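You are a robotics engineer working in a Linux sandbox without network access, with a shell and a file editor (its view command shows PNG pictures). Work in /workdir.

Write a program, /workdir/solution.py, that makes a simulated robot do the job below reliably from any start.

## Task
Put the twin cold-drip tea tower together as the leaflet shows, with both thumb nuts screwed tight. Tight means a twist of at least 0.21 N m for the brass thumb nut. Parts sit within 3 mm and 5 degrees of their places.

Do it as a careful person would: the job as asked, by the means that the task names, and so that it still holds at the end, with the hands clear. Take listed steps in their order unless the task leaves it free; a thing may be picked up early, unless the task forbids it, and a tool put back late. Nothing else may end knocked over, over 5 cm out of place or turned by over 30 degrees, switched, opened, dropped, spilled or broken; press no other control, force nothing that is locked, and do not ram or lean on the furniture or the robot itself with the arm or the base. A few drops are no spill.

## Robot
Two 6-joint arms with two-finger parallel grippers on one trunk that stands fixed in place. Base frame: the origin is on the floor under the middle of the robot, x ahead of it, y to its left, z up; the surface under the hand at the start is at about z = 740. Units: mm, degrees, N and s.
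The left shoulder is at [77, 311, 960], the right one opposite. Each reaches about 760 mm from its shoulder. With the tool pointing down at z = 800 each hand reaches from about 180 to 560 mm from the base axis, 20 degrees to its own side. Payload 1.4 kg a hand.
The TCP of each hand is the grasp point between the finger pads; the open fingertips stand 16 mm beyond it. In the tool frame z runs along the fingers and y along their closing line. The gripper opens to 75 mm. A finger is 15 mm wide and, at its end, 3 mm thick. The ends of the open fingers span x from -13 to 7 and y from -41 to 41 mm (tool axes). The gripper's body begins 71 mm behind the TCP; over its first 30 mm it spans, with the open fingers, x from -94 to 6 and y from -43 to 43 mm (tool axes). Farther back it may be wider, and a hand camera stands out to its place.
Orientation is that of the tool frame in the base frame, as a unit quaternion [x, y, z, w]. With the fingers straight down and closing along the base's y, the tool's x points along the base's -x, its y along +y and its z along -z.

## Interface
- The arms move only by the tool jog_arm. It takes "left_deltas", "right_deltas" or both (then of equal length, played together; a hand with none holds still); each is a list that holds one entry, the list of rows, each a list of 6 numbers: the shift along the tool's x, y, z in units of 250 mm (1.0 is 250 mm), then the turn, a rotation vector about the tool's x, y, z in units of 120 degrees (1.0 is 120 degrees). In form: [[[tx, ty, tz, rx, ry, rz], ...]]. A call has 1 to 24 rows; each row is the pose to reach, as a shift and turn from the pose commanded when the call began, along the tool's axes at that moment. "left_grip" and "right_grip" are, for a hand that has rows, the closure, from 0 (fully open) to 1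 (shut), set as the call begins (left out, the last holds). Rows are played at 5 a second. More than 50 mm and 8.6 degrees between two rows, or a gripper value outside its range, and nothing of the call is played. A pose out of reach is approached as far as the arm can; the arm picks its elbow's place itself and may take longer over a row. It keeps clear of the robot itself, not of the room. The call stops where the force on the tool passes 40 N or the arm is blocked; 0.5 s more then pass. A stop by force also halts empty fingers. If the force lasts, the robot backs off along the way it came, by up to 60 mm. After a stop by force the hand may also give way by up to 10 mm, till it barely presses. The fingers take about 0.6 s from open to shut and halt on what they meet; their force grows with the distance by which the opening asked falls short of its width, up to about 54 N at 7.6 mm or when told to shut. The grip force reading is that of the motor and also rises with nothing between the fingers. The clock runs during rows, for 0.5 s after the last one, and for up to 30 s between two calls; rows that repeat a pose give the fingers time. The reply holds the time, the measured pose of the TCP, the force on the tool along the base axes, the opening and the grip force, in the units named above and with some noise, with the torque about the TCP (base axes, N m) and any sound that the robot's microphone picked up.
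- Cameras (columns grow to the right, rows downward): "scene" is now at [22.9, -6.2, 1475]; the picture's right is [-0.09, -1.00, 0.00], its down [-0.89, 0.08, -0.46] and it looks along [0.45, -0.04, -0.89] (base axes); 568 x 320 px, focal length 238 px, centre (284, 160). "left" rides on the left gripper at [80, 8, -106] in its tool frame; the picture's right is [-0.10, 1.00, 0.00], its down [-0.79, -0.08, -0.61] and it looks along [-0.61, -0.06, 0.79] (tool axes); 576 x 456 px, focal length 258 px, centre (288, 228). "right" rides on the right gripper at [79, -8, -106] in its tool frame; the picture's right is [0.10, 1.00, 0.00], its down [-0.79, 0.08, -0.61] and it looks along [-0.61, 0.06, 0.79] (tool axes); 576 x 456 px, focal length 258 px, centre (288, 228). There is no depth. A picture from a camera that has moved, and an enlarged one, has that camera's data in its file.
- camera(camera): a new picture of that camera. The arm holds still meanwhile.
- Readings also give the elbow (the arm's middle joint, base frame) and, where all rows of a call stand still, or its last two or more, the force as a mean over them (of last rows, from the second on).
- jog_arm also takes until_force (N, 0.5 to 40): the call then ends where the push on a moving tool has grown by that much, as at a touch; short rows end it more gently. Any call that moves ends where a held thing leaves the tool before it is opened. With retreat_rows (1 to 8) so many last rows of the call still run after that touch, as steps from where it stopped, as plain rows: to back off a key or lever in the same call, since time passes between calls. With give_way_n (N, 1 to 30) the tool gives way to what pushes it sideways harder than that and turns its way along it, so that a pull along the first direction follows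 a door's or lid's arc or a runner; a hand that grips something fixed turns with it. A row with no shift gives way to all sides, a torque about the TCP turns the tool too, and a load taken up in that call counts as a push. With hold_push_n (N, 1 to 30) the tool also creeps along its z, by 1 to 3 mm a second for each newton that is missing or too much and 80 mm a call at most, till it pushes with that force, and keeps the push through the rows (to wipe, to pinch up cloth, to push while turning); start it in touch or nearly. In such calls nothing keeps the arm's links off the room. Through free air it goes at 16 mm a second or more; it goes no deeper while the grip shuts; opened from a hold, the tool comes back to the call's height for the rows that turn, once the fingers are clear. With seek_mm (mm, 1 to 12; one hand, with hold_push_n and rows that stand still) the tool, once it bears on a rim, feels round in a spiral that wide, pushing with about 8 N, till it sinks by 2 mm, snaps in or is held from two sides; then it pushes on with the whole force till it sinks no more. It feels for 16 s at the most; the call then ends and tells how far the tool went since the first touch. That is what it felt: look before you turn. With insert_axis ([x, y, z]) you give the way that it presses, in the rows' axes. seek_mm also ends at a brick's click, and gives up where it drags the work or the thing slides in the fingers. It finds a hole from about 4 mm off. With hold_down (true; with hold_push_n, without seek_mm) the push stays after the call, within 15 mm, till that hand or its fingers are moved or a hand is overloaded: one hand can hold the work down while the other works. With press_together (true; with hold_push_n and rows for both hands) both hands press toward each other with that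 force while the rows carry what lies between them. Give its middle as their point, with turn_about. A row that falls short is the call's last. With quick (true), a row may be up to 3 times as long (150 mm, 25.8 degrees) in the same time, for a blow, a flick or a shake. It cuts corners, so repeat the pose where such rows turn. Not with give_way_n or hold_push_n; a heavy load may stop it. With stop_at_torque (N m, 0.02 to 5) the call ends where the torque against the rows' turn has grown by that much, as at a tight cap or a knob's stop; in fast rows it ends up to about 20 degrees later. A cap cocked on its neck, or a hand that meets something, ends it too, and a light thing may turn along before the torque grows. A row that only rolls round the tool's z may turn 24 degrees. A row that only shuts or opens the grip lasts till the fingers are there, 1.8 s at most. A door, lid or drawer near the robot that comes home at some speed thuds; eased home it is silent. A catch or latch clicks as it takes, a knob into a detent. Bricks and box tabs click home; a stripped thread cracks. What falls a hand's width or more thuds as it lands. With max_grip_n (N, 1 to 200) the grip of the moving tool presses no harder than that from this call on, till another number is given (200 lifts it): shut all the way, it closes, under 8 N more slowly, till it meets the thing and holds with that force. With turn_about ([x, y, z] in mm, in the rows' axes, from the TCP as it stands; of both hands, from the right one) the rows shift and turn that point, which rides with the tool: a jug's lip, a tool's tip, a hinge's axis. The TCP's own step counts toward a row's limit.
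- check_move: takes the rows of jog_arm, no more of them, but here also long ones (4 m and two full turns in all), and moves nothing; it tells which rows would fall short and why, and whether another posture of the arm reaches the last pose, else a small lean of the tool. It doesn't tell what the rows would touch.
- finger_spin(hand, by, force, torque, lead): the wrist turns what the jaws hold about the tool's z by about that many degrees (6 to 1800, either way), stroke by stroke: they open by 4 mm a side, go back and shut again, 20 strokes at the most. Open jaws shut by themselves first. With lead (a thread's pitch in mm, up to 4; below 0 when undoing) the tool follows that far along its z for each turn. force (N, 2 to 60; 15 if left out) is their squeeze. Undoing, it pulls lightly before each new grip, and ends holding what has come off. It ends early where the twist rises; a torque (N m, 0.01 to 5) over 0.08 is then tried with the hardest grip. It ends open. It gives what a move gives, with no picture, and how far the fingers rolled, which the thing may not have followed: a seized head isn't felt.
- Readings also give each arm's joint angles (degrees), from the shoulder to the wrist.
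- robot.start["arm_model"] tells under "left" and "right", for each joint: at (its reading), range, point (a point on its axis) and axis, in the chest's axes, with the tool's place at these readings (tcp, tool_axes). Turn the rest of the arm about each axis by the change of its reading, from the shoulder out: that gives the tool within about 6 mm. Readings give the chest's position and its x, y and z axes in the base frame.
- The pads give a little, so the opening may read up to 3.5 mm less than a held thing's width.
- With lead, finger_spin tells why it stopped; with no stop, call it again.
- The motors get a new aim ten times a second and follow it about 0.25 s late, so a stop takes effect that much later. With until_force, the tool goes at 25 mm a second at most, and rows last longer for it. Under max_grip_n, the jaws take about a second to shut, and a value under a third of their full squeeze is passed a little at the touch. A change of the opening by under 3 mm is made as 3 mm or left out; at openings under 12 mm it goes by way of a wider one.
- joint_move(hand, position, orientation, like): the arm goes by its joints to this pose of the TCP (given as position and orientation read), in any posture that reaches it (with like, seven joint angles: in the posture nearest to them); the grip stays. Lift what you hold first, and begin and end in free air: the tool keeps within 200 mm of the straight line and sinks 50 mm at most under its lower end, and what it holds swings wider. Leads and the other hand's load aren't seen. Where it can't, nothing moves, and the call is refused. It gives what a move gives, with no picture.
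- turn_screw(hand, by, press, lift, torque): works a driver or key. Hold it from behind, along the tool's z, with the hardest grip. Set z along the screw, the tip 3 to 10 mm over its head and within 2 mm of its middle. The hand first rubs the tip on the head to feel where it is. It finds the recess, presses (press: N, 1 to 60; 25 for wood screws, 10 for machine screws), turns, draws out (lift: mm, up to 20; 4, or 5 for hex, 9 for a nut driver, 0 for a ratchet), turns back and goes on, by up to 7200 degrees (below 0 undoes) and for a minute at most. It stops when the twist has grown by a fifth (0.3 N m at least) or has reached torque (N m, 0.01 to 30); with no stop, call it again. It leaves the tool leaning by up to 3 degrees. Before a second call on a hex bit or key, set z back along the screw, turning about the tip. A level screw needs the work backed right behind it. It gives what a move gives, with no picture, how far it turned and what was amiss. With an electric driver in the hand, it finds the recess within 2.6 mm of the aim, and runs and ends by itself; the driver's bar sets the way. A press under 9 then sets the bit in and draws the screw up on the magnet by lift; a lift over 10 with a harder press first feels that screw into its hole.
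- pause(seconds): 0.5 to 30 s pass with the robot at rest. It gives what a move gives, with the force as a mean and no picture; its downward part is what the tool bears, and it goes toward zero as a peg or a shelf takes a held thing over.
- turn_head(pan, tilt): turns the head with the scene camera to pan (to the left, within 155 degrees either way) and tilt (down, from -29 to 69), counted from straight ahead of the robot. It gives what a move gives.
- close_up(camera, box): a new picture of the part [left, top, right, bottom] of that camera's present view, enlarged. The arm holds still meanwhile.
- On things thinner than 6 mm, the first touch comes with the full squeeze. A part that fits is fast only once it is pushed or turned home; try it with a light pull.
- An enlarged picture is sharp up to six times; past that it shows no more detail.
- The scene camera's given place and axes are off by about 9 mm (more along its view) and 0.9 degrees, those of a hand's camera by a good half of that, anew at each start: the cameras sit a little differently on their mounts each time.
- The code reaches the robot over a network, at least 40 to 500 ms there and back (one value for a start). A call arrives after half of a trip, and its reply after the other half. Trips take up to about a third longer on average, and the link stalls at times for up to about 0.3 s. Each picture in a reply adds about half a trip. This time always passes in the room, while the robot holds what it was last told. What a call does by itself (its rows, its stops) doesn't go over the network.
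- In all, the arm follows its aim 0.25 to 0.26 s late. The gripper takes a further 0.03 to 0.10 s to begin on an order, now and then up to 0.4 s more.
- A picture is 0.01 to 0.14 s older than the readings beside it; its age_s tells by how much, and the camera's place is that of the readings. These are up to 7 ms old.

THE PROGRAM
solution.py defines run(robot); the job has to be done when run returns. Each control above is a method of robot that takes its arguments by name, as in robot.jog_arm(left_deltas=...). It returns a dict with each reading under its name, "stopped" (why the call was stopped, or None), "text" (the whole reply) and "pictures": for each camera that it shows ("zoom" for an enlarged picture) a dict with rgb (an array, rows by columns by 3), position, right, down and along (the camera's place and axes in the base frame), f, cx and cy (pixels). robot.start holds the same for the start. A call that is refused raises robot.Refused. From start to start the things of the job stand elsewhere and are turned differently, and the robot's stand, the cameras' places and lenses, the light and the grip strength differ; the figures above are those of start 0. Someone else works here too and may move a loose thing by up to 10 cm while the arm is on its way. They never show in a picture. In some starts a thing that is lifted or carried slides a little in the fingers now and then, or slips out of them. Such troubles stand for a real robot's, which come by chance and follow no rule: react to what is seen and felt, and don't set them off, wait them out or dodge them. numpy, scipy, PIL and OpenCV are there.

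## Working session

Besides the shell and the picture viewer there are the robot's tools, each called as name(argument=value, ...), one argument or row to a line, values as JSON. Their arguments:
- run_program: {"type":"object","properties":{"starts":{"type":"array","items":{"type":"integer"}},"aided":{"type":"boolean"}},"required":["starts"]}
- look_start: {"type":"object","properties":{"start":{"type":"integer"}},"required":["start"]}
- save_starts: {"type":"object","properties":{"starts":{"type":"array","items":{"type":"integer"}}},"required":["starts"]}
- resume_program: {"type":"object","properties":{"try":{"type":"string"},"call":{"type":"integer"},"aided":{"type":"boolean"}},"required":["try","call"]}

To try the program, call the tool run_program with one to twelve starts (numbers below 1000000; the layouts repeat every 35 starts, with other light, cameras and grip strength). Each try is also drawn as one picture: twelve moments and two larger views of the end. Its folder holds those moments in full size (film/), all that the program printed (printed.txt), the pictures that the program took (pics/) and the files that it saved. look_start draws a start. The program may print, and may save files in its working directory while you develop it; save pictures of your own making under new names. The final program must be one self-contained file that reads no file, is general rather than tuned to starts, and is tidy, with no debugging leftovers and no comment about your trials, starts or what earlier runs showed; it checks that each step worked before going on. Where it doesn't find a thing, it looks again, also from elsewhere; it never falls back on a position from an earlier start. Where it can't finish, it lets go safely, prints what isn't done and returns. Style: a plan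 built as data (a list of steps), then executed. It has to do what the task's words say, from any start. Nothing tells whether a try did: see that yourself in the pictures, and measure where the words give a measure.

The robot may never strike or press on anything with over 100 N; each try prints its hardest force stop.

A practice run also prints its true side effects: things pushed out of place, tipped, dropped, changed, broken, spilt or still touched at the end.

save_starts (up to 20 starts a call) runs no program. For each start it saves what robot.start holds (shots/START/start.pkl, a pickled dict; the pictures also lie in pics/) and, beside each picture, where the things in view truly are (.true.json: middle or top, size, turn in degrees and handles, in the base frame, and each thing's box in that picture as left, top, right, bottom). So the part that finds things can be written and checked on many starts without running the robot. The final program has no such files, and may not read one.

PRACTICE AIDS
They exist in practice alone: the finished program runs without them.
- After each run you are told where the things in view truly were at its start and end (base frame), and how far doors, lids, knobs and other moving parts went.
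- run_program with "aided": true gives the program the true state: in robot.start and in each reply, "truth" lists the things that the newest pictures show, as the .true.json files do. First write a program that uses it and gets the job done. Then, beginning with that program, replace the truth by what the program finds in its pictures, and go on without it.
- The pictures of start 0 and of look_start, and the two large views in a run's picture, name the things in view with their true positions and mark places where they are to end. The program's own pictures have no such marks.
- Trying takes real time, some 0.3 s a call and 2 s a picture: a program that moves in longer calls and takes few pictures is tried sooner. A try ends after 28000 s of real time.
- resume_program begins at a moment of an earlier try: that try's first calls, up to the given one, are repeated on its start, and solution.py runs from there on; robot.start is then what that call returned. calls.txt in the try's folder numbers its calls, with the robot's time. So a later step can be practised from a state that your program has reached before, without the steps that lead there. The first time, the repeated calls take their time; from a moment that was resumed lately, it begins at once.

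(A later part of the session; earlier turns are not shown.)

```bash
cd /workdir && ls -la . src dev runs && wc -l src/*.py dev/*.py
```

```text
.:
total 100
drwxr-xr-x  8 agent agent  4096 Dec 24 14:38 .
drwxr-xr-x 22 root  root   4096 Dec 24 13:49 ..
-rw-r--r--  1 agent agent   286 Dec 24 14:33 build.py
drwxr-xr-x  2 agent agent  4096 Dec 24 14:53 dev
-rw-r--r--  1 agent agent  1078 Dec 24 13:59 k0.py
drwxr-xr-x  2 agent agent  4096 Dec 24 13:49 pics
drwxr-xr-x 27 agent agent  4096 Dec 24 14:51 runs
drwxr-xr-x 37 agent agent  4096 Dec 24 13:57 shots
-rw-r--r--  1 agent agent 45376 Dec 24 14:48 solution.py
drwxr-xr-x  2 agent agent  4096 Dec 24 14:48 src
drwxr-xr-x  3 agent agent  4096 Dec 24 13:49 start0
-rw-r--r--  1 agent agent   763 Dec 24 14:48 t.py
-rw-r--r--  1 agent agent   781 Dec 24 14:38 tr.py

dev:
total 168
drwxr-xr-x 2 agent agent  4096 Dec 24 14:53 .
drwxr-xr-x 8 agent agent  4096 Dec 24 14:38 ..
-rw-r--r-- 1 agent agent  1763 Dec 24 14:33 align.py
-rw-r--r-- 1 agent agent   773 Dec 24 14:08 data.py
-rw-r--r-- 1 agent agent  2302 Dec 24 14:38 dims.py
-rw-r--r-- 1 agent agent  2062 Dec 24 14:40 dims1.py
-rw-r--r-- 1 agent agent  3280 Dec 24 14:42 dims2.py
-rw-r--r-- 1 agent agent   878 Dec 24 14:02 e1.py
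-rw-r--r-- 1 agent agent  1651 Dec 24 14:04 e2.py
-rw-r--r-- 1 agent agent  3117 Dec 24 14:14 e3.py
-rw-r--r-- 1 agent agent   886 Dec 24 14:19 e4.py
-rw-r--r-- 1 agent agent  1320 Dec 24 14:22 e5.py
-rw-r--r-- 1 agent agent  1098 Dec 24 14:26 e6.py
-rw-r--r-- 1 agent agent  2430 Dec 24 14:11 fit1.py
-rw-r--r-- 1 agent agent  2105 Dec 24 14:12 fit2.py
-rw-r--r-- 1 agent agent  1682 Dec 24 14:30 fit3.py
-rw-r--r-- 1 agent agent  1592 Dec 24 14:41 fit4.py
-rw-r--r-- 1 agent agent   838 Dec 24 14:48 harness.py
-rw-r--r-- 1 agent agent  2164 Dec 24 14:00 kin.py
-rw-r--r-- 1 agent agent  2633 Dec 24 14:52 maps.py
-rw-r--r-- 1 agent agent   617 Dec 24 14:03 mont.py
-rw-r--r-- 1 agent agent  2206 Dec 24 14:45 r6.py
-rw-r--r-- 1 agent agent  2714 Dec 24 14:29 rect.py
-rw-r--r-- 1 agent agent  2327 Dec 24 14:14 rig0.py
-rw-r--r-- 1 agent agent  4209 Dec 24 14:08 sfm.py
-rw-r--r-- 1 agent agent 51971 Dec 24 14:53 sol.py
-rw-r--r-- 1 agent agent  1567 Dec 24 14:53 t_find.py
-rw-r--r-- 1 agent agent  1415 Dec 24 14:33 viz.py
-rw-r--r-- 1 agent agent   298 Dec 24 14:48 x1.py

runs:
total 108
drwxr-xr-x 27 agent agent 4096 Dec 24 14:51 .
drwxr-xr-x  8 agent agent 4096 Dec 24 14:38 ..
drwxr-xr-x  4 agent agent 4096 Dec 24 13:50 001_start0
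drwxr-xr-x  4 agent agent 4096 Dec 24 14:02 004_start0
drwxr-xr-x  4 agent agent 4096 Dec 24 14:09 005_start11
drwxr-xr-x  4 agent agent 4096 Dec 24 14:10 005_start17
drwxr-xr-x  4 agent agent 4096 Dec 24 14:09 005_start9
drwxr-xr-x  4 agent agent 4096 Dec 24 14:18 006_start11
drwxr-xr-x  4 agent agent 4096 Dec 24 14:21 007_start11
drwxr-xr-x  4 agent agent 4096 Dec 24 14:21 007_start3
drwxr-xr-x  4 agent agent 4096 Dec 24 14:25 008_start11
drwxr-xr-x  4 agent agent 4096 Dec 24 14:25 008_start9
drwxr-xr-x  4 agent agent 4096 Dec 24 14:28 009_start11
drwxr-xr-x  4 agent agent 4096 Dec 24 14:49 010_start0
drwxr-xr-x  4 agent agent 4096 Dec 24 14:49 010_start3
drwxr-xr-x  4 agent agent 4096 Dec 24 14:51 011_start13
drwxr-xr-x  4 agent agent 4096 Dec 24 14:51 011_start21
drwxr-xr-x  4 agent agent 4096 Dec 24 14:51 011_start24
drwxr-xr-x  4 agent agent 4096 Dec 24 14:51 011_start27
drwxr-xr-x  4 agent agent 4096 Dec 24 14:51 011_start39
drwxr-xr-x  4 agent agent 4096 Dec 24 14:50 011_start41
drwxr-xr-x  4 agent agent 4096 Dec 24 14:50 011_start45
drwxr-xr-x  4 agent agent 4096 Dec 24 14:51 011_start5
drwxr-xr-x  4 agent agent 4096 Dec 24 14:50 011_start55
drwxr-xr-x  4 agent agent 4096 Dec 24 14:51 011_start58
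drwxr-xr-x  4 agent agent 4096 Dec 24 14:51 011_start61
drwxr-xr-x  4 agent agent 4096 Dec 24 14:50 011_start8

src:
total 72
drwxr-xr-x 2 agent agent  4096 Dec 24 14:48 .
drwxr-xr-x 8 agent agent  4096 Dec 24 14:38 ..
-rw-r--r-- 1 agent agent  2791 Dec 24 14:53 10_geometry.py
-rw-r--r-- 1 agent agent  8185 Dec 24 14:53 20_shapes.py
-rw-r--r-- 1 agent agent 12368 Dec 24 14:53 30_fitting.py
-rw-r--r-- 1 agent agent  4862 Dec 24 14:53 40_arm.py
-rw-r--r-- 1 agent agent 15041 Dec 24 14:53 50_rig.py
-rw-r--r-- 1 agent agent  8724 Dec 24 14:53 60_survey.py
    96 src/10_geometry.py
   194 src/20_shapes.py
   241 src/30_fitting.py
   101 src/40_arm.py
   283 src/50_rig.py
   158 src/60_survey.py
    30 dev/align.py
    16 dev/data.py
    41 dev/dims.py
    28 dev/dims1.py
    35 dev/dims2.py
    16 dev/e1.py
    33 dev/e2.py
    42 dev/e3.py
    13 dev/e4.py
    21 dev/e5.py
    15 dev/e6.py
    43 dev/fit1.py
    36 dev/fit2.py
    27 dev/fit3.py
    21 dev/fit4.py
    16 dev/harness.py
    42 dev/kin.py
    40 dev/maps.py
    11 dev/mont.py
    32 dev/r6.py
    37 dev/rect.py
    42 dev/rig0.py
    69 dev/sfm.py
  1073 dev/sol.py
    19 dev/t_find.py
    22 dev/viz.py
     6 dev/x1.py
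  2899 total
```

```bash
cd /workdir && cat src/10_geometry.py src/20_shapes.py
```

```text
"""Builds the twin cold-drip tea tower.

The program calibrates its cameras and arms against the things on the table, then works through
PLAN. Every part is found by fitting its outline to pictures, fetched along collision-checked
paths, seated while the cameras watch it, and checked before the next step begins.
Lengths are in mm; poses are 4 x 4 matrices in the base frame.
"""
import functools
import itertools

import cv2
import numpy as np
from scipy.sparse.csgraph import dijkstra
from scipy.spatial import ConvexHull
from scipy.spatial.transform import Rotation

# ---------------------------------------------------------------------------- poses

DEG = np.pi / 180
UP = np.array([0.0, 0.0, 1.0])
TABLE = 740.0


def pose(turn=np.eye(3), at=(0, 0, 0)):
    matrix = np.zeros(np.broadcast_shapes(np.shape(turn)[:-2], np.shape(at)[:-1]) + (4, 4))
    matrix[..., :3, :3], matrix[..., :3, 3], matrix[..., 3, 3] = turn, at, 1
    return matrix


def shift(x, y, z):
    return pose(at=(x, y, z))


def rotation(vector):
    return cv2.Rodrigues(np.asarray(vector, float))[0]


def spin(axis, angle):
    matrix, a, b = np.zeros(np.shape(angle) + (4, 4)), (axis + 1) % 3, (axis + 2) % 3
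    matrix[..., axis, axis] = matrix[..., 3, 3] = 1
    matrix[..., a, a] = matrix[..., b, b] = np.cos(angle)
    matrix[..., b, a], matrix[..., a, b] = np.sin(angle), -np.sin(angle)
    return matrix


def inverse(T):
    back = np.swapaxes(T[..., :3, :3], -1, -2)
    return pose(back, -(back @ T[..., :3, 3:])[..., 0])


def nudge(twist):
    return pose(rotation(twist[3:]), twist[:3])


def twist_of(T):
    return np.r_[T[:3, 3], Rotation.from_matrix(T[:3, :3]).as_rotvec()]


def apply(T, points):
    return np.asarray(points, float) @ np.swapaxes(T[..., :3, :3], -1, -2) + (T[:3, 3] if T.ndim == 2 else T[..., None, :3, 3])


def moved(T, offset):
    return pose(T[..., :3, :3], T[..., :3, 3] + offset)


def blend(A, B, share):
    turn = twist_of(inverse(A) @ B)[3:] * share
    return pose(A[:3, :3] @ rotation(turn), A[:3, 3] + (B[:3, 3] - A[:3, 3]) * share)


def unit(v):
    return v / np.maximum(np.linalg.norm(v, axis=-1, keepdims=True), 1e-9)


def angle_between(a, b):
    return np.arccos(np.clip(unit(a) @ unit(b), -1, 1))


def turn_onto(a, b):
    """The shortest rotation that takes direction a to direction b."""
    return rotation(unit(np.cross(a, b)) * angle_between(a, b))


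def heading(T):
    return np.arctan2(T[1, 0], T[0, 0])


def skew(v):
    return np.array([[0, -v[2], v[1]], [v[2], 0, -v[0]], [-v[1], v[0], 0]])


def spread(shifts, turns):
    """Standard deviations of a pose (mm, degrees) as a matrix that maps unit noise to a twist."""
    sigma = np.r_[np.broadcast_to(shifts, 3), np.broadcast_to(turns, 3) * DEG]
    return np.diag(sigma)[:, sigma > 0]


# ---------------------------------------------------------------------------- shapes

FACES = 14


def padded(planes):
    return np.vstack([planes, np.repeat(planes[-1:], FACES - len(planes), 0)])


class Shape:
    """Visible edges (circles, sides of cones, straight lines) and convex solids of a rigid thing."""

    def __init__(self):
        self.rings, self.walls, self.lines = np.zeros((0, 4)), np.zeros((0, 6)), np.zeros((0, 2, 3))
        self.planes, self.corners = np.zeros((0, FACES, 4)), []

    def ring(self, radius, z, at=(0, 0)):
        self.rings = np.vstack([self.rings, [*at, z, radius]])
        return self

    def line(self, a, b):
        self.lines = np.vstack([self.lines, [[a, b]]])
        return self

    def solid(self, planes, corners):
        self.planes = np.vstack([self.planes, [padded(planes)]])
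        self.corners.append(np.array(corners, float))
        return self

    def lathe(self, outline, rings=(), at=(0, 0)):
        """A turned body; outline and rings are (radius, height) pairs."""
        around = np.arange(12) * np.pi / 6
        c, s = np.cos(around), np.sin(around)
        for (r0, z0), (r1, z1) in zip(outline, outline[1:]):
            if z1 > z0:
                self.walls = np.vstack([self.walls, [*at, z0, r0, z1, r1]])
                slope = (r1 - r0) / (z1 - z0)
                sides = np.c_[c, s, -slope + 0 * c, slope * z0 - 0.98 * r0 - c * at[0] - s * at[1]]
                corners = [np.c_[at[0] + r * c, at[1] + r * s, z + 0 * c] for r, z in ((r0, z0), (r1, z1))]
                self.solid(np.vstack([sides / np.hypot(1, slope), [[0, 0, -1, z0], [0, 0, 1, -z1]]]), np.vstack(corners))
        for radius, z in rings:
            self.ring(radius, z, at)
        return self

    def hull(self, corners):
        return self.solid(np.unique(ConvexHull(corners).equations.round(4), axis=0), corners)

    def box(self, xs, ys, zs, edges=True):
        corners = np.array(list(itertools.product(xs, ys, zs)), float)
        for a, b in itertools.combinations(corners, 2):
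            if edges and (a != b).sum() == 1:
                self.line(a, b)
        return self.hull(corners)

    @functools.cache
    def centre(self):
        corners = np.vstack(self.corners)
        return (corners.min(0) + corners.max(0)) / 2

    @functools.cache
    def core(self):
        """Points well inside the bulkiest solid."""
        corners = max(self.corners, key=lambda c: ConvexHull(c).volume)
        shares = np.random.default_rng(0).dirichlet(np.full(len(corners), 2 / len(corners)), 30)
        return 0.9 * shares @ corners + 0.1 * corners.mean(0)

    @functools.cache
    def skin(self, step):
        """Points about a step apart on the surface."""
        points = list(self.corners)
        for corners in self.corners:
            for triangle in corners[ConvexHull(corners).simplices]:
                n = int(2 * np.linalg.norm(np.ptp(triangle, axis=0)) / step) + 1
                i, j = np.tril_indices(n + 1)
                points.append(np.c_[n - i, j, i - j] @ triangle / n)
        points = np.vstack(points)
        free, kept = np.ones(len(points), bool), []
        while free.any():
            kept.append(points[free.argmax()])
            free &= np.linalg.norm(points - kept[-1], axis=1) > 0.8 * step
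        return np.array(kept)

    def planes_at(self, T):
        return self.planes @ inverse(T)

    def contour(self, eye, step):
        """Points about a step apart on the edges as seen from eye, their tangents and edge numbers."""
        points, tangents = [], []
        segments = list(self.lines)
        for x, y, z0, r0, z1, r1 in self.walls:
            radius_at_eye = r0 + (r1 - r0) * (eye[2] - z0) / (z1 - z0)
            cosine = radius_at_eye / max(np.hypot(eye[0] - x, eye[1] - y), 1e-6)
            if abs(cosine) < 0.97:
                for a in np.arctan2(eye[1] - y, eye[0] - x) + np.arccos(cosine) * np.array([-1, 1]):
                    segments.append(np.array([[x + r * np.cos(a), y + r * np.sin(a), z] for r, z in ((r0, z0), (r1, z1))]))
        for a, b in segments:
            count = int(min(np.linalg.norm(b - a) / step, 40))
            points.append(a + (b - a) * ((np.arange(count) + 1) / (count + 1))[:, None])
            tangents.append(np.tile(unit(b - a), (count, 1)))
        for x, y, z, radius in self.rings:
            a = np.linspace(0, 2 * np.pi, int(np.clip(2 * np.pi * radius / step, 8, 48)), endpoint=False)
            points.append(np.c_[x + radius * np.cos(a), y + radius * np.sin(a), z + 0 * a])
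            tangents.append(np.c_[-np.sin(a), np.cos(a), 0 * a])
        edges = np.repeat(np.arange(len(points)), [len(p) for p in points])
        return np.vstack(points), np.vstack(tangents), edges


def hidden(points, eye, planes):
    """Which points lie behind one of the convex solids, seen from eye."""
    if not len(planes) or not len(points):
        return np.zeros(len(points), bool)
    at_eye = (planes[..., :3] @ eye + planes[..., 3]).astype(np.float32)
    at_point = (planes[..., :3] @ points.T + planes[..., 3:]).astype(np.float32)
    near = ~((at_eye > 0) & (at_point.min(2) > 0)).any(1)
    at_eye, at_point = at_eye[near][..., None], at_point[near]
    rise = at_eye - at_point
    crossing = -at_point / np.where(np.abs(rise) < 1e-6, 1e-6, rise)
    enters = np.where(rise <= -1e-6, crossing, 0).max(1)
    leaves = np.where(rise > -1e-6, crossing, 1).min(1)
    return (np.maximum(enters, 0) < np.minimum(leaves, 1)).any(0)


def grown(planes, margin):
    return planes - np.array([0, 0, 0, margin])


ROD_X, SEAT_X, SLAB, ROD_TOP = 112.2, 45.0, 20.0, 264.0
SIDES = (-1, 1)


def base_shape():
    shape = Shape().box((-135, 135), (-55, 55), (0, SLAB))
    for side in SIDES:
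        shape.lathe([(3.9, SLAB), (3.9, ROD_TOP - 2), (3.1, ROD_TOP)], [(3.0, ROD_TOP)], (side * ROD_X, 0))
        shape.ring(25.6, SLAB, (side * SEAT_X, 0))
    return shape


def shelf_shape():
    shape = Shape().box((-130, 130), (-28, 28), (0, 12))
    for side, z in itertools.product(SIDES, (0, 12)):
        shape.ring(4.2, z, (side * ROD_X, 0)).ring(11.15, z, (side * SEAT_X, 0))
    return shape


def vessel_shape(radius, height, wall):
    outline = [(7.6, 0), (10.5, 5), (10.5, 22), (radius, 22), (radius, height)]
    return Shape().lathe(outline, [(7.6, 0), (radius, 22), (radius, height), (radius - wall, height)])


def leaflet_shape():
    corners = [(-212, 2, 3), (212, 2, 3), (212, 155, 265), (-212, 155, 265)]
    shape = Shape().hull(np.array(corners + [(-212, 175, 0), (212, 175, 0)], float))
    for k in range(4):
        shape.line(corners[k - 1], corners[k])
    return shape


SHAPES = {
    "base": base_shape(),
    "shelf": shelf_shape(),
    "spacer": Shape().lathe([(11.92, 0), (11.92, 100)], [(11.92, 0), (11.92, 100), (5.9, 0), (5.9, 100)]),
    "flask": Shape().lathe([(25.2, 0), (29, 9), (29, 50), (20, 70), (21, 79)], [(25.2, 0), (21, 79), (17.9, 79)]),
    "chamber": vessel_shape(23, 72, 3),
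    "tank": vessel_shape(28, 92, 2),
    "filter": Shape().lathe([(18.5, 1.4), (18.5, 5), (2, 5), (2, 52), (6.45, 52), (6.45, 66.5), (5, 68)],
                            [(18.5, 1.4), (18.5, 5), (6.45, 52), (5, 68)]),
    "lid": Shape().lathe([(24.5, 0), (24.5, 6.5), (28.5, 6.5), (28.5, 19)], [(28.5, 6.5), (28.5, 19), (5.4, 19)]),
    "nut": Shape().lathe([(14.7, 0), (14.7, 16)], [(14.7, 0), (14.7, 16), (4.1, 0), (4.1, 16)]),
    "needle": Shape().lathe([(2, 0), (2, 77), (8.8, 77), (8.8, 93), (7.3, 95)], [(8.8, 77), (7.3, 95)]),
    "caddy": Shape().box((-125, 125), (-25, 85), (0, 8)).box((-125, 125), (35, 85), (8, 80)),
    "rack": Shape().box((-148, 148), (-35, 35), (0, 28)),
    "leaflet": leaflet_shape(),
}


class Thing:
    def __init__(self, shape, T, kind=None):
        self.shape, self.T, self.kind, self.placed = shape, T, kind, False

    def planes(self):
        return self.shape.planes_at(self.T)

    def corners(self):
        return apply(self.T, np.vstack(self.shape.corners))

    def centre(self):
        return apply(self.T, self.shape.centre())


def planes_of(things):
    return np.vstack([np.zeros((0, FACES, 4))] + [thing.planes() for thing in things])
```

```bash
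cd /workdir && cat src/30_fitting.py
```

```text
# ---------------------------------------------------------------------------- fitting outlines to pictures

class View:
    """A picture with its lens, and the solids of the robot that hide things in it."""

    def __init__(self, rgb, f, centre, blockers=np.zeros((0, FACES, 4))):
        self.rgb, self.f, self.centre, self.blockers = rgb, f, np.array(centre) - 0.5, blockers
        self.size = np.array(rgb.shape[1::-1])
        self.forget()
        self.grain = max(0.35, np.median(np.linalg.norm(np.diff(self.smooth()[::3], axis=1), axis=2)))

    def forget(self):
        self._smooth, self._lines = None, {}

    def smooth(self):
        if self._smooth is None:
            self._smooth = cv2.GaussianBlur(self.rgb.astype(np.float32), (0, 0), 0.6)
        return self._smooth

    def line_field(self, blur):
        """Direction of the edge at each pixel as a doubled angle, with a length that tends to 1 on clear edges."""
        if 0 not in self._lines:
            image = cv2.GaussianBlur(self.smooth(), (0, 0), 0.6)
            gx, gy = (cv2.Sobel(image, -1, *d, scale=1 / 8) for d in ((1, 0), (0, 1)))
            xx, yy, xy = (np.einsum("ijk,ijk->ij", a, b) for a, b in ((gx, gx), (gy, gy), (gx, gy)))
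            self._lines[0] = np.dstack([xx - yy, 2 * xy]) / (xx + yy + np.float32(1.2 * self.grain) ** 2)[..., None]
        if blur not in self._lines:
            self._lines[blur] = cv2.GaussianBlur(self._lines[0], (0, 0), blur) * np.float32(np.hypot(1, blur / 1.5))
        return self._lines[blur]

    def project(self, local):
        return local[..., :2] / np.maximum(local[..., 2:], 1) * self.f + self.centre

    def inside(self, pixels, border=3):
        return ((pixels >= border) & (pixels <= self.size - 1 - border)).all(-1)

    def visible(self, camera, local, solids):
        """Which points, given in the camera's frame, are in the picture with nothing before them."""
        keep = self.inside(self.project(local)) & (local[:, 2] > 30)
        keep[keep] = ~hidden(local[keep], np.zeros(3), np.vstack([solids @ camera, self.blockers]))
        return keep

    def outline(self, camera, shape, T, others, spacing=5):
        """The visible points of a shape's edges, their normals in the picture, their edge numbers, and pixels per mm."""
        relative = inverse(camera) @ T
        scale = self.f / np.linalg.norm(apply(relative, shape.centre()))
        points, tangents, edges = shape.contour(inverse(relative)[:3, 3], spacing / scale)
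        local = apply(relative, points)
        along = self.project(apply(relative, points + 0.1 * tangents)) - self.project(local)
        keep = self.visible(camera, local, grown(np.vstack([shape.planes_at(T), others]), -0.6))
        keep &= np.linalg.norm(along, axis=1) * np.abs(local[:, 2]) > 0.015 * self.f
        return points[keep], unit(along[keep])[:, ::-1] * (1, -1), edges[keep], scale

    def tints(self, pixels):
        """Logarithms of red and of blue over green."""
        x, y = np.moveaxis(np.clip(pixels + 0.5, 0, self.size - 1).astype(np.int32), -1, 0)
        logs = np.log(self.smooth()[y, x] + 4)
        return logs[..., ::2] - logs[..., 1:2]

    def table_tint(self, pixels):
        tints = self.tints(pixels)
        return np.median(tints[np.abs(tints - np.median(tints, 0)).max(1) < 0.3], 0)

    def match(self, pixels, normals, blur=0):
        """How well edges run through the pixels; the last axes are samples and coordinates."""
        field = self.line_field(blur).reshape(-1, 2)
        x = np.clip(pixels[..., 0] + 0.5, 0, self.size[0] - 1).astype(np.int32)
        y = np.clip(pixels[..., 1] + 0.5, 0, self.size[1] - 1).astype(np.int32)
        doubled = np.c_[normals[:, 0] ** 2 - normals[:, 1] ** 2, 2 * normals[:, 0] * normals[:, 1]].astype(np.float32)
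        found = np.take(field, y * self.size[0] + x, axis=0)
        return found.reshape(*found.shape[:-2], -1) @ doubled.ravel() / len(normals)

    def edge_offsets(self, pixels, normals, reach):
        """Distance along each normal to the nearest clear edge, and how clear that edge is (0 to 1)."""
        steps = np.arange(-np.ceil(reach) - 1.5, np.ceil(reach) + 1.6, 0.5)
        along = np.c_[-normals[:, 1], normals[:, 0]]
        grid = pixels[:, None] + steps[:, None] * normals[:, None]
        colours = sum(cv2.remap(self.smooth(), (grid + k * along[:, None]).astype(np.float32), None,
                                cv2.INTER_LINEAR, borderMode=cv2.BORDER_REPLICATE) for k in (-2, -1, 0, 1, 2)) / 5
        slope = np.linalg.norm(colours[:, 3:] - colours[:, :-3], axis=2) / 1.5
        slope = (slope[:, 1:] + slope[:, :-1]) / 2
        steps = steps[2:-2]
        left, middle, right = slope[:, :-2], slope[:, 1:-1], slope[:, 2:]
        clear = middle ** 2 / (middle ** 2 + (2 * self.grain) ** 2)
        merit = np.where((middle >= left) & (middle > right),
                         clear * middle ** 0.3 * np.exp(-0.5 * (steps[1:-1] / (0.6 * reach)) ** 2), 0)
        best = np.arange(len(pixels)), merit.argmax(1)
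        bend = np.minimum(left[best] - 2 * middle[best] + right[best], -1e-6)
        offsets = steps[1:-1][best[1]] + np.clip(0.25 * (left[best] - right[best]) / bend, -0.25, 0.25)
        return offsets, np.where(merit[best] > 0, clear[best], 0)


class Node:
    """A pose: its parent's, then a fixed step, then a twist made of the unknowns in columns."""

    def __init__(self, parent, step, columns=None, basis=None):
        self.parent, self.step, self.columns, self.basis = parent, step, columns, basis


class Sighting:
    """One shape in one picture, and what its edges say about the pose between them."""

    def __init__(self, view, camera, node, shape, others, slack):
        self.view, self.camera, self.node, self.shape, self.others, self.slack = view, camera, node, shape, others, slack
        self.points, self.quality, self.count, self.used = None, 0.0, 0, False


class Adjustment:
    """Least-squares estimate of linked poses from outlines in pictures. All unknowns have unit priors."""

    def __init__(self):
        self.x, self.sightings, self.cache = np.zeros(0), [], {}
        self.random = np.random.default_rng(0)

    def unknowns(self, count):
        self.x, self.cache = np.r_[self.x, np.zeros(count)], {}
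        return np.arange(len(self.x) - count, len(self.x))

    def node(self, step, basis=None, parent=None):
        return Node(parent, step, None if basis is None else self.unknowns(basis.shape[1]), basis)

    def evaluate(self, node):
        """The node's pose, and the derivative of its twist about the base origin by the unknowns."""
        if node is None:
            return np.eye(4), np.zeros((6, len(self.x)))
        if node not in self.cache:
            T, slope = self.evaluate(node.parent)
            T = T @ node.step
            if node.basis is not None:
                before, T, slope = T[:3, :3], T @ nudge(node.basis @ self.x[node.columns]), slope.copy()
                turns = (before + T[:3, :3]) / 2 @ node.basis[3:]
                slope[:, node.columns] += np.vstack([before @ node.basis[:3] + skew(T[:3, 3]) @ turns, turns])
            self.cache[node] = T, slope
        return self.cache[node]

    def pose(self, node):
        return self.evaluate(node)[0]

    def relative_slope(self, s):
        return self.evaluate(s.node)[1] - self.evaluate(s.camera)[1]

    def project(self, s):
        """Pixels of the sighting's points and their derivatives by a twist about the base origin."""
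        camera, world = self.pose(s.camera), apply(self.pose(s.node), s.points)
        local = apply(inverse(camera), world)
        depth = np.maximum(local[:, 2:], 1)
        by_point = np.stack([camera[:3, k] - camera[:3, 2] * local[:, k:k + 1] / depth for k in (0, 1)], 1)
        by_point *= (s.view.f / depth)[..., None]
        return s.view.project(local), np.concatenate([by_point, np.cross(world[:, None], by_point)], 2)

    def sample(self, s):
        s.points, s.normals, s.edges, s.scale = s.view.outline(self.pose(s.camera), s.shape, self.pose(s.node), s.others)
        s.count = len(s.points)
        return s.count >= 12

    def measure(self, s, reach):
        s.used = self.sample(s)
        s.quality = 0.0
        if s.used:
            pixels = self.project(s)[0]
            offsets, s.clear = s.view.edge_offsets(pixels, s.normals, reach)
            s.targets = pixels + offsets[:, None] * s.normals
            s.tolerance = np.hypot(0.35 * reach, s.slack * s.scale)
            s.quality = np.mean(s.clear * np.exp(-0.5 * offsets ** 2 / (0.8 ** 2 + (2 * s.slack * s.scale) ** 2)))

    def normal_equations(self):
        matrix, vector = np.eye(len(self.x)), -self.x
        for s in self.sightings:
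            if s.used:
                pixels, slopes = self.project(s)
                misses, rows = ((s.targets - pixels) * s.normals).sum(1), np.einsum("ij,ijk->ik", s.normals, slopes)
                trust = s.clear ** 2 / (1 + (misses / s.tolerance) ** 2) ** 2
                shared = (0.2 ** 2 + (s.slack * s.scale) ** 2) * np.bincount(s.edges, trust)[s.edges]
                weighted = rows.T * (trust / (0.4 ** 2 + shared))
                relative = self.relative_slope(s)
                matrix += relative.T @ (weighted @ rows) @ relative
                vector = vector + relative.T @ (weighted @ misses)
        return matrix, vector

    def solve(self, rounds=2):
        for _ in range(rounds):
            self.x, self.cache = self.x + np.linalg.solve(*self.normal_equations()), {}

    def covariance(self):
        return np.linalg.inv(self.normal_equations()[0])

    def doubt(self, node, point=(0, 0, 0), against=None):
        """Standard deviation in mm of a point on the node along its worst direction."""
        T, slope = self.evaluate(node)
        slope = slope - self.evaluate(against)[1]
        rows = slope[:3] - skew(apply(T, point)) @ slope[3:]
        return np.sqrt(np.linalg.eigvalsh(rows @ self.covariance() @ rows.T)[-1])

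    def search(self, s, again=True):
        """Moves the estimate to where the outline best meets the edges, within what is not yet known."""
        if not self.sample(s):
            return
        covariance, relative = self.covariance(), self.relative_slope(s)
        pick = slice(None, None, max(1, s.count // 120))
        pixels, slopes = (a[pick] for a in self.project(s))
        flat = slopes.reshape(-1, 6)
        metric = np.linalg.cholesky(flat.T @ flat / len(pixels) + 1e-9 * np.eye(6)).T @ relative
        variances, axes = np.linalg.eigh(metric @ covariance @ metric.T)
        sigmas = np.sqrt(np.maximum(variances, 1e-9))
        if sigmas[-1] < 0.6:
            return
        modes = covariance @ metric.T @ axes / sigmas
        shifts = (flat @ relative @ modes).astype(np.float32)
        trials = self.random.normal(size=(int(np.clip(40 * sigmas[-1] * sigmas[-2], 150, 2500)), 6)) * 1.3
        trials[0] = 0
        for blur in [b for b in (5, 2.5, 1.2) if b < 0.5 * sigmas[-1]] + [0, 0, 0]:
            places = pixels.astype(np.float32) + (trials.astype(np.float32) @ shifts.T).reshape(len(trials), -1, 2)
            best = trials[np.argsort(0.004 * (trials ** 2).sum(1) - s.view.match(places, s.normals[pick], blur))[:12]]
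            scatter = np.minimum(0.7, max(0.5, 0.6 * blur) / sigmas)
            trials = np.vstack([best, np.repeat(best, 25, 0) + self.random.normal(size=(300, 6)) * scatter])
        self.x, self.cache = self.x + modes @ best[0], {}
        if again and np.linalg.norm(best[0] * sigmas) > 12:
            self.search(s, False)

    def see(self, view, camera, node, shape, others=np.zeros((0, FACES, 4)), slack=0.15, least=0.3):
        """Adds a sighting and updates the estimate; takes it back if the outline is not in the picture."""
        s = Sighting(view, camera, node, shape, others, slack)
        before = self.x.copy()
        self.search(s)
        self.sightings.append(s)
        for reach in (3, 2):
            self.measure(s, reach)
            self.solve()
        self.measure(s, 2)
        if s.quality < least:
            self.sightings.pop()
            s.used, self.x, self.cache = False, before, {}
        return s

    def polish(self, rounds=2):
        for _ in range(rounds):
            for s in self.sightings:
                self.measure(s, 2)
            self.solve()
```

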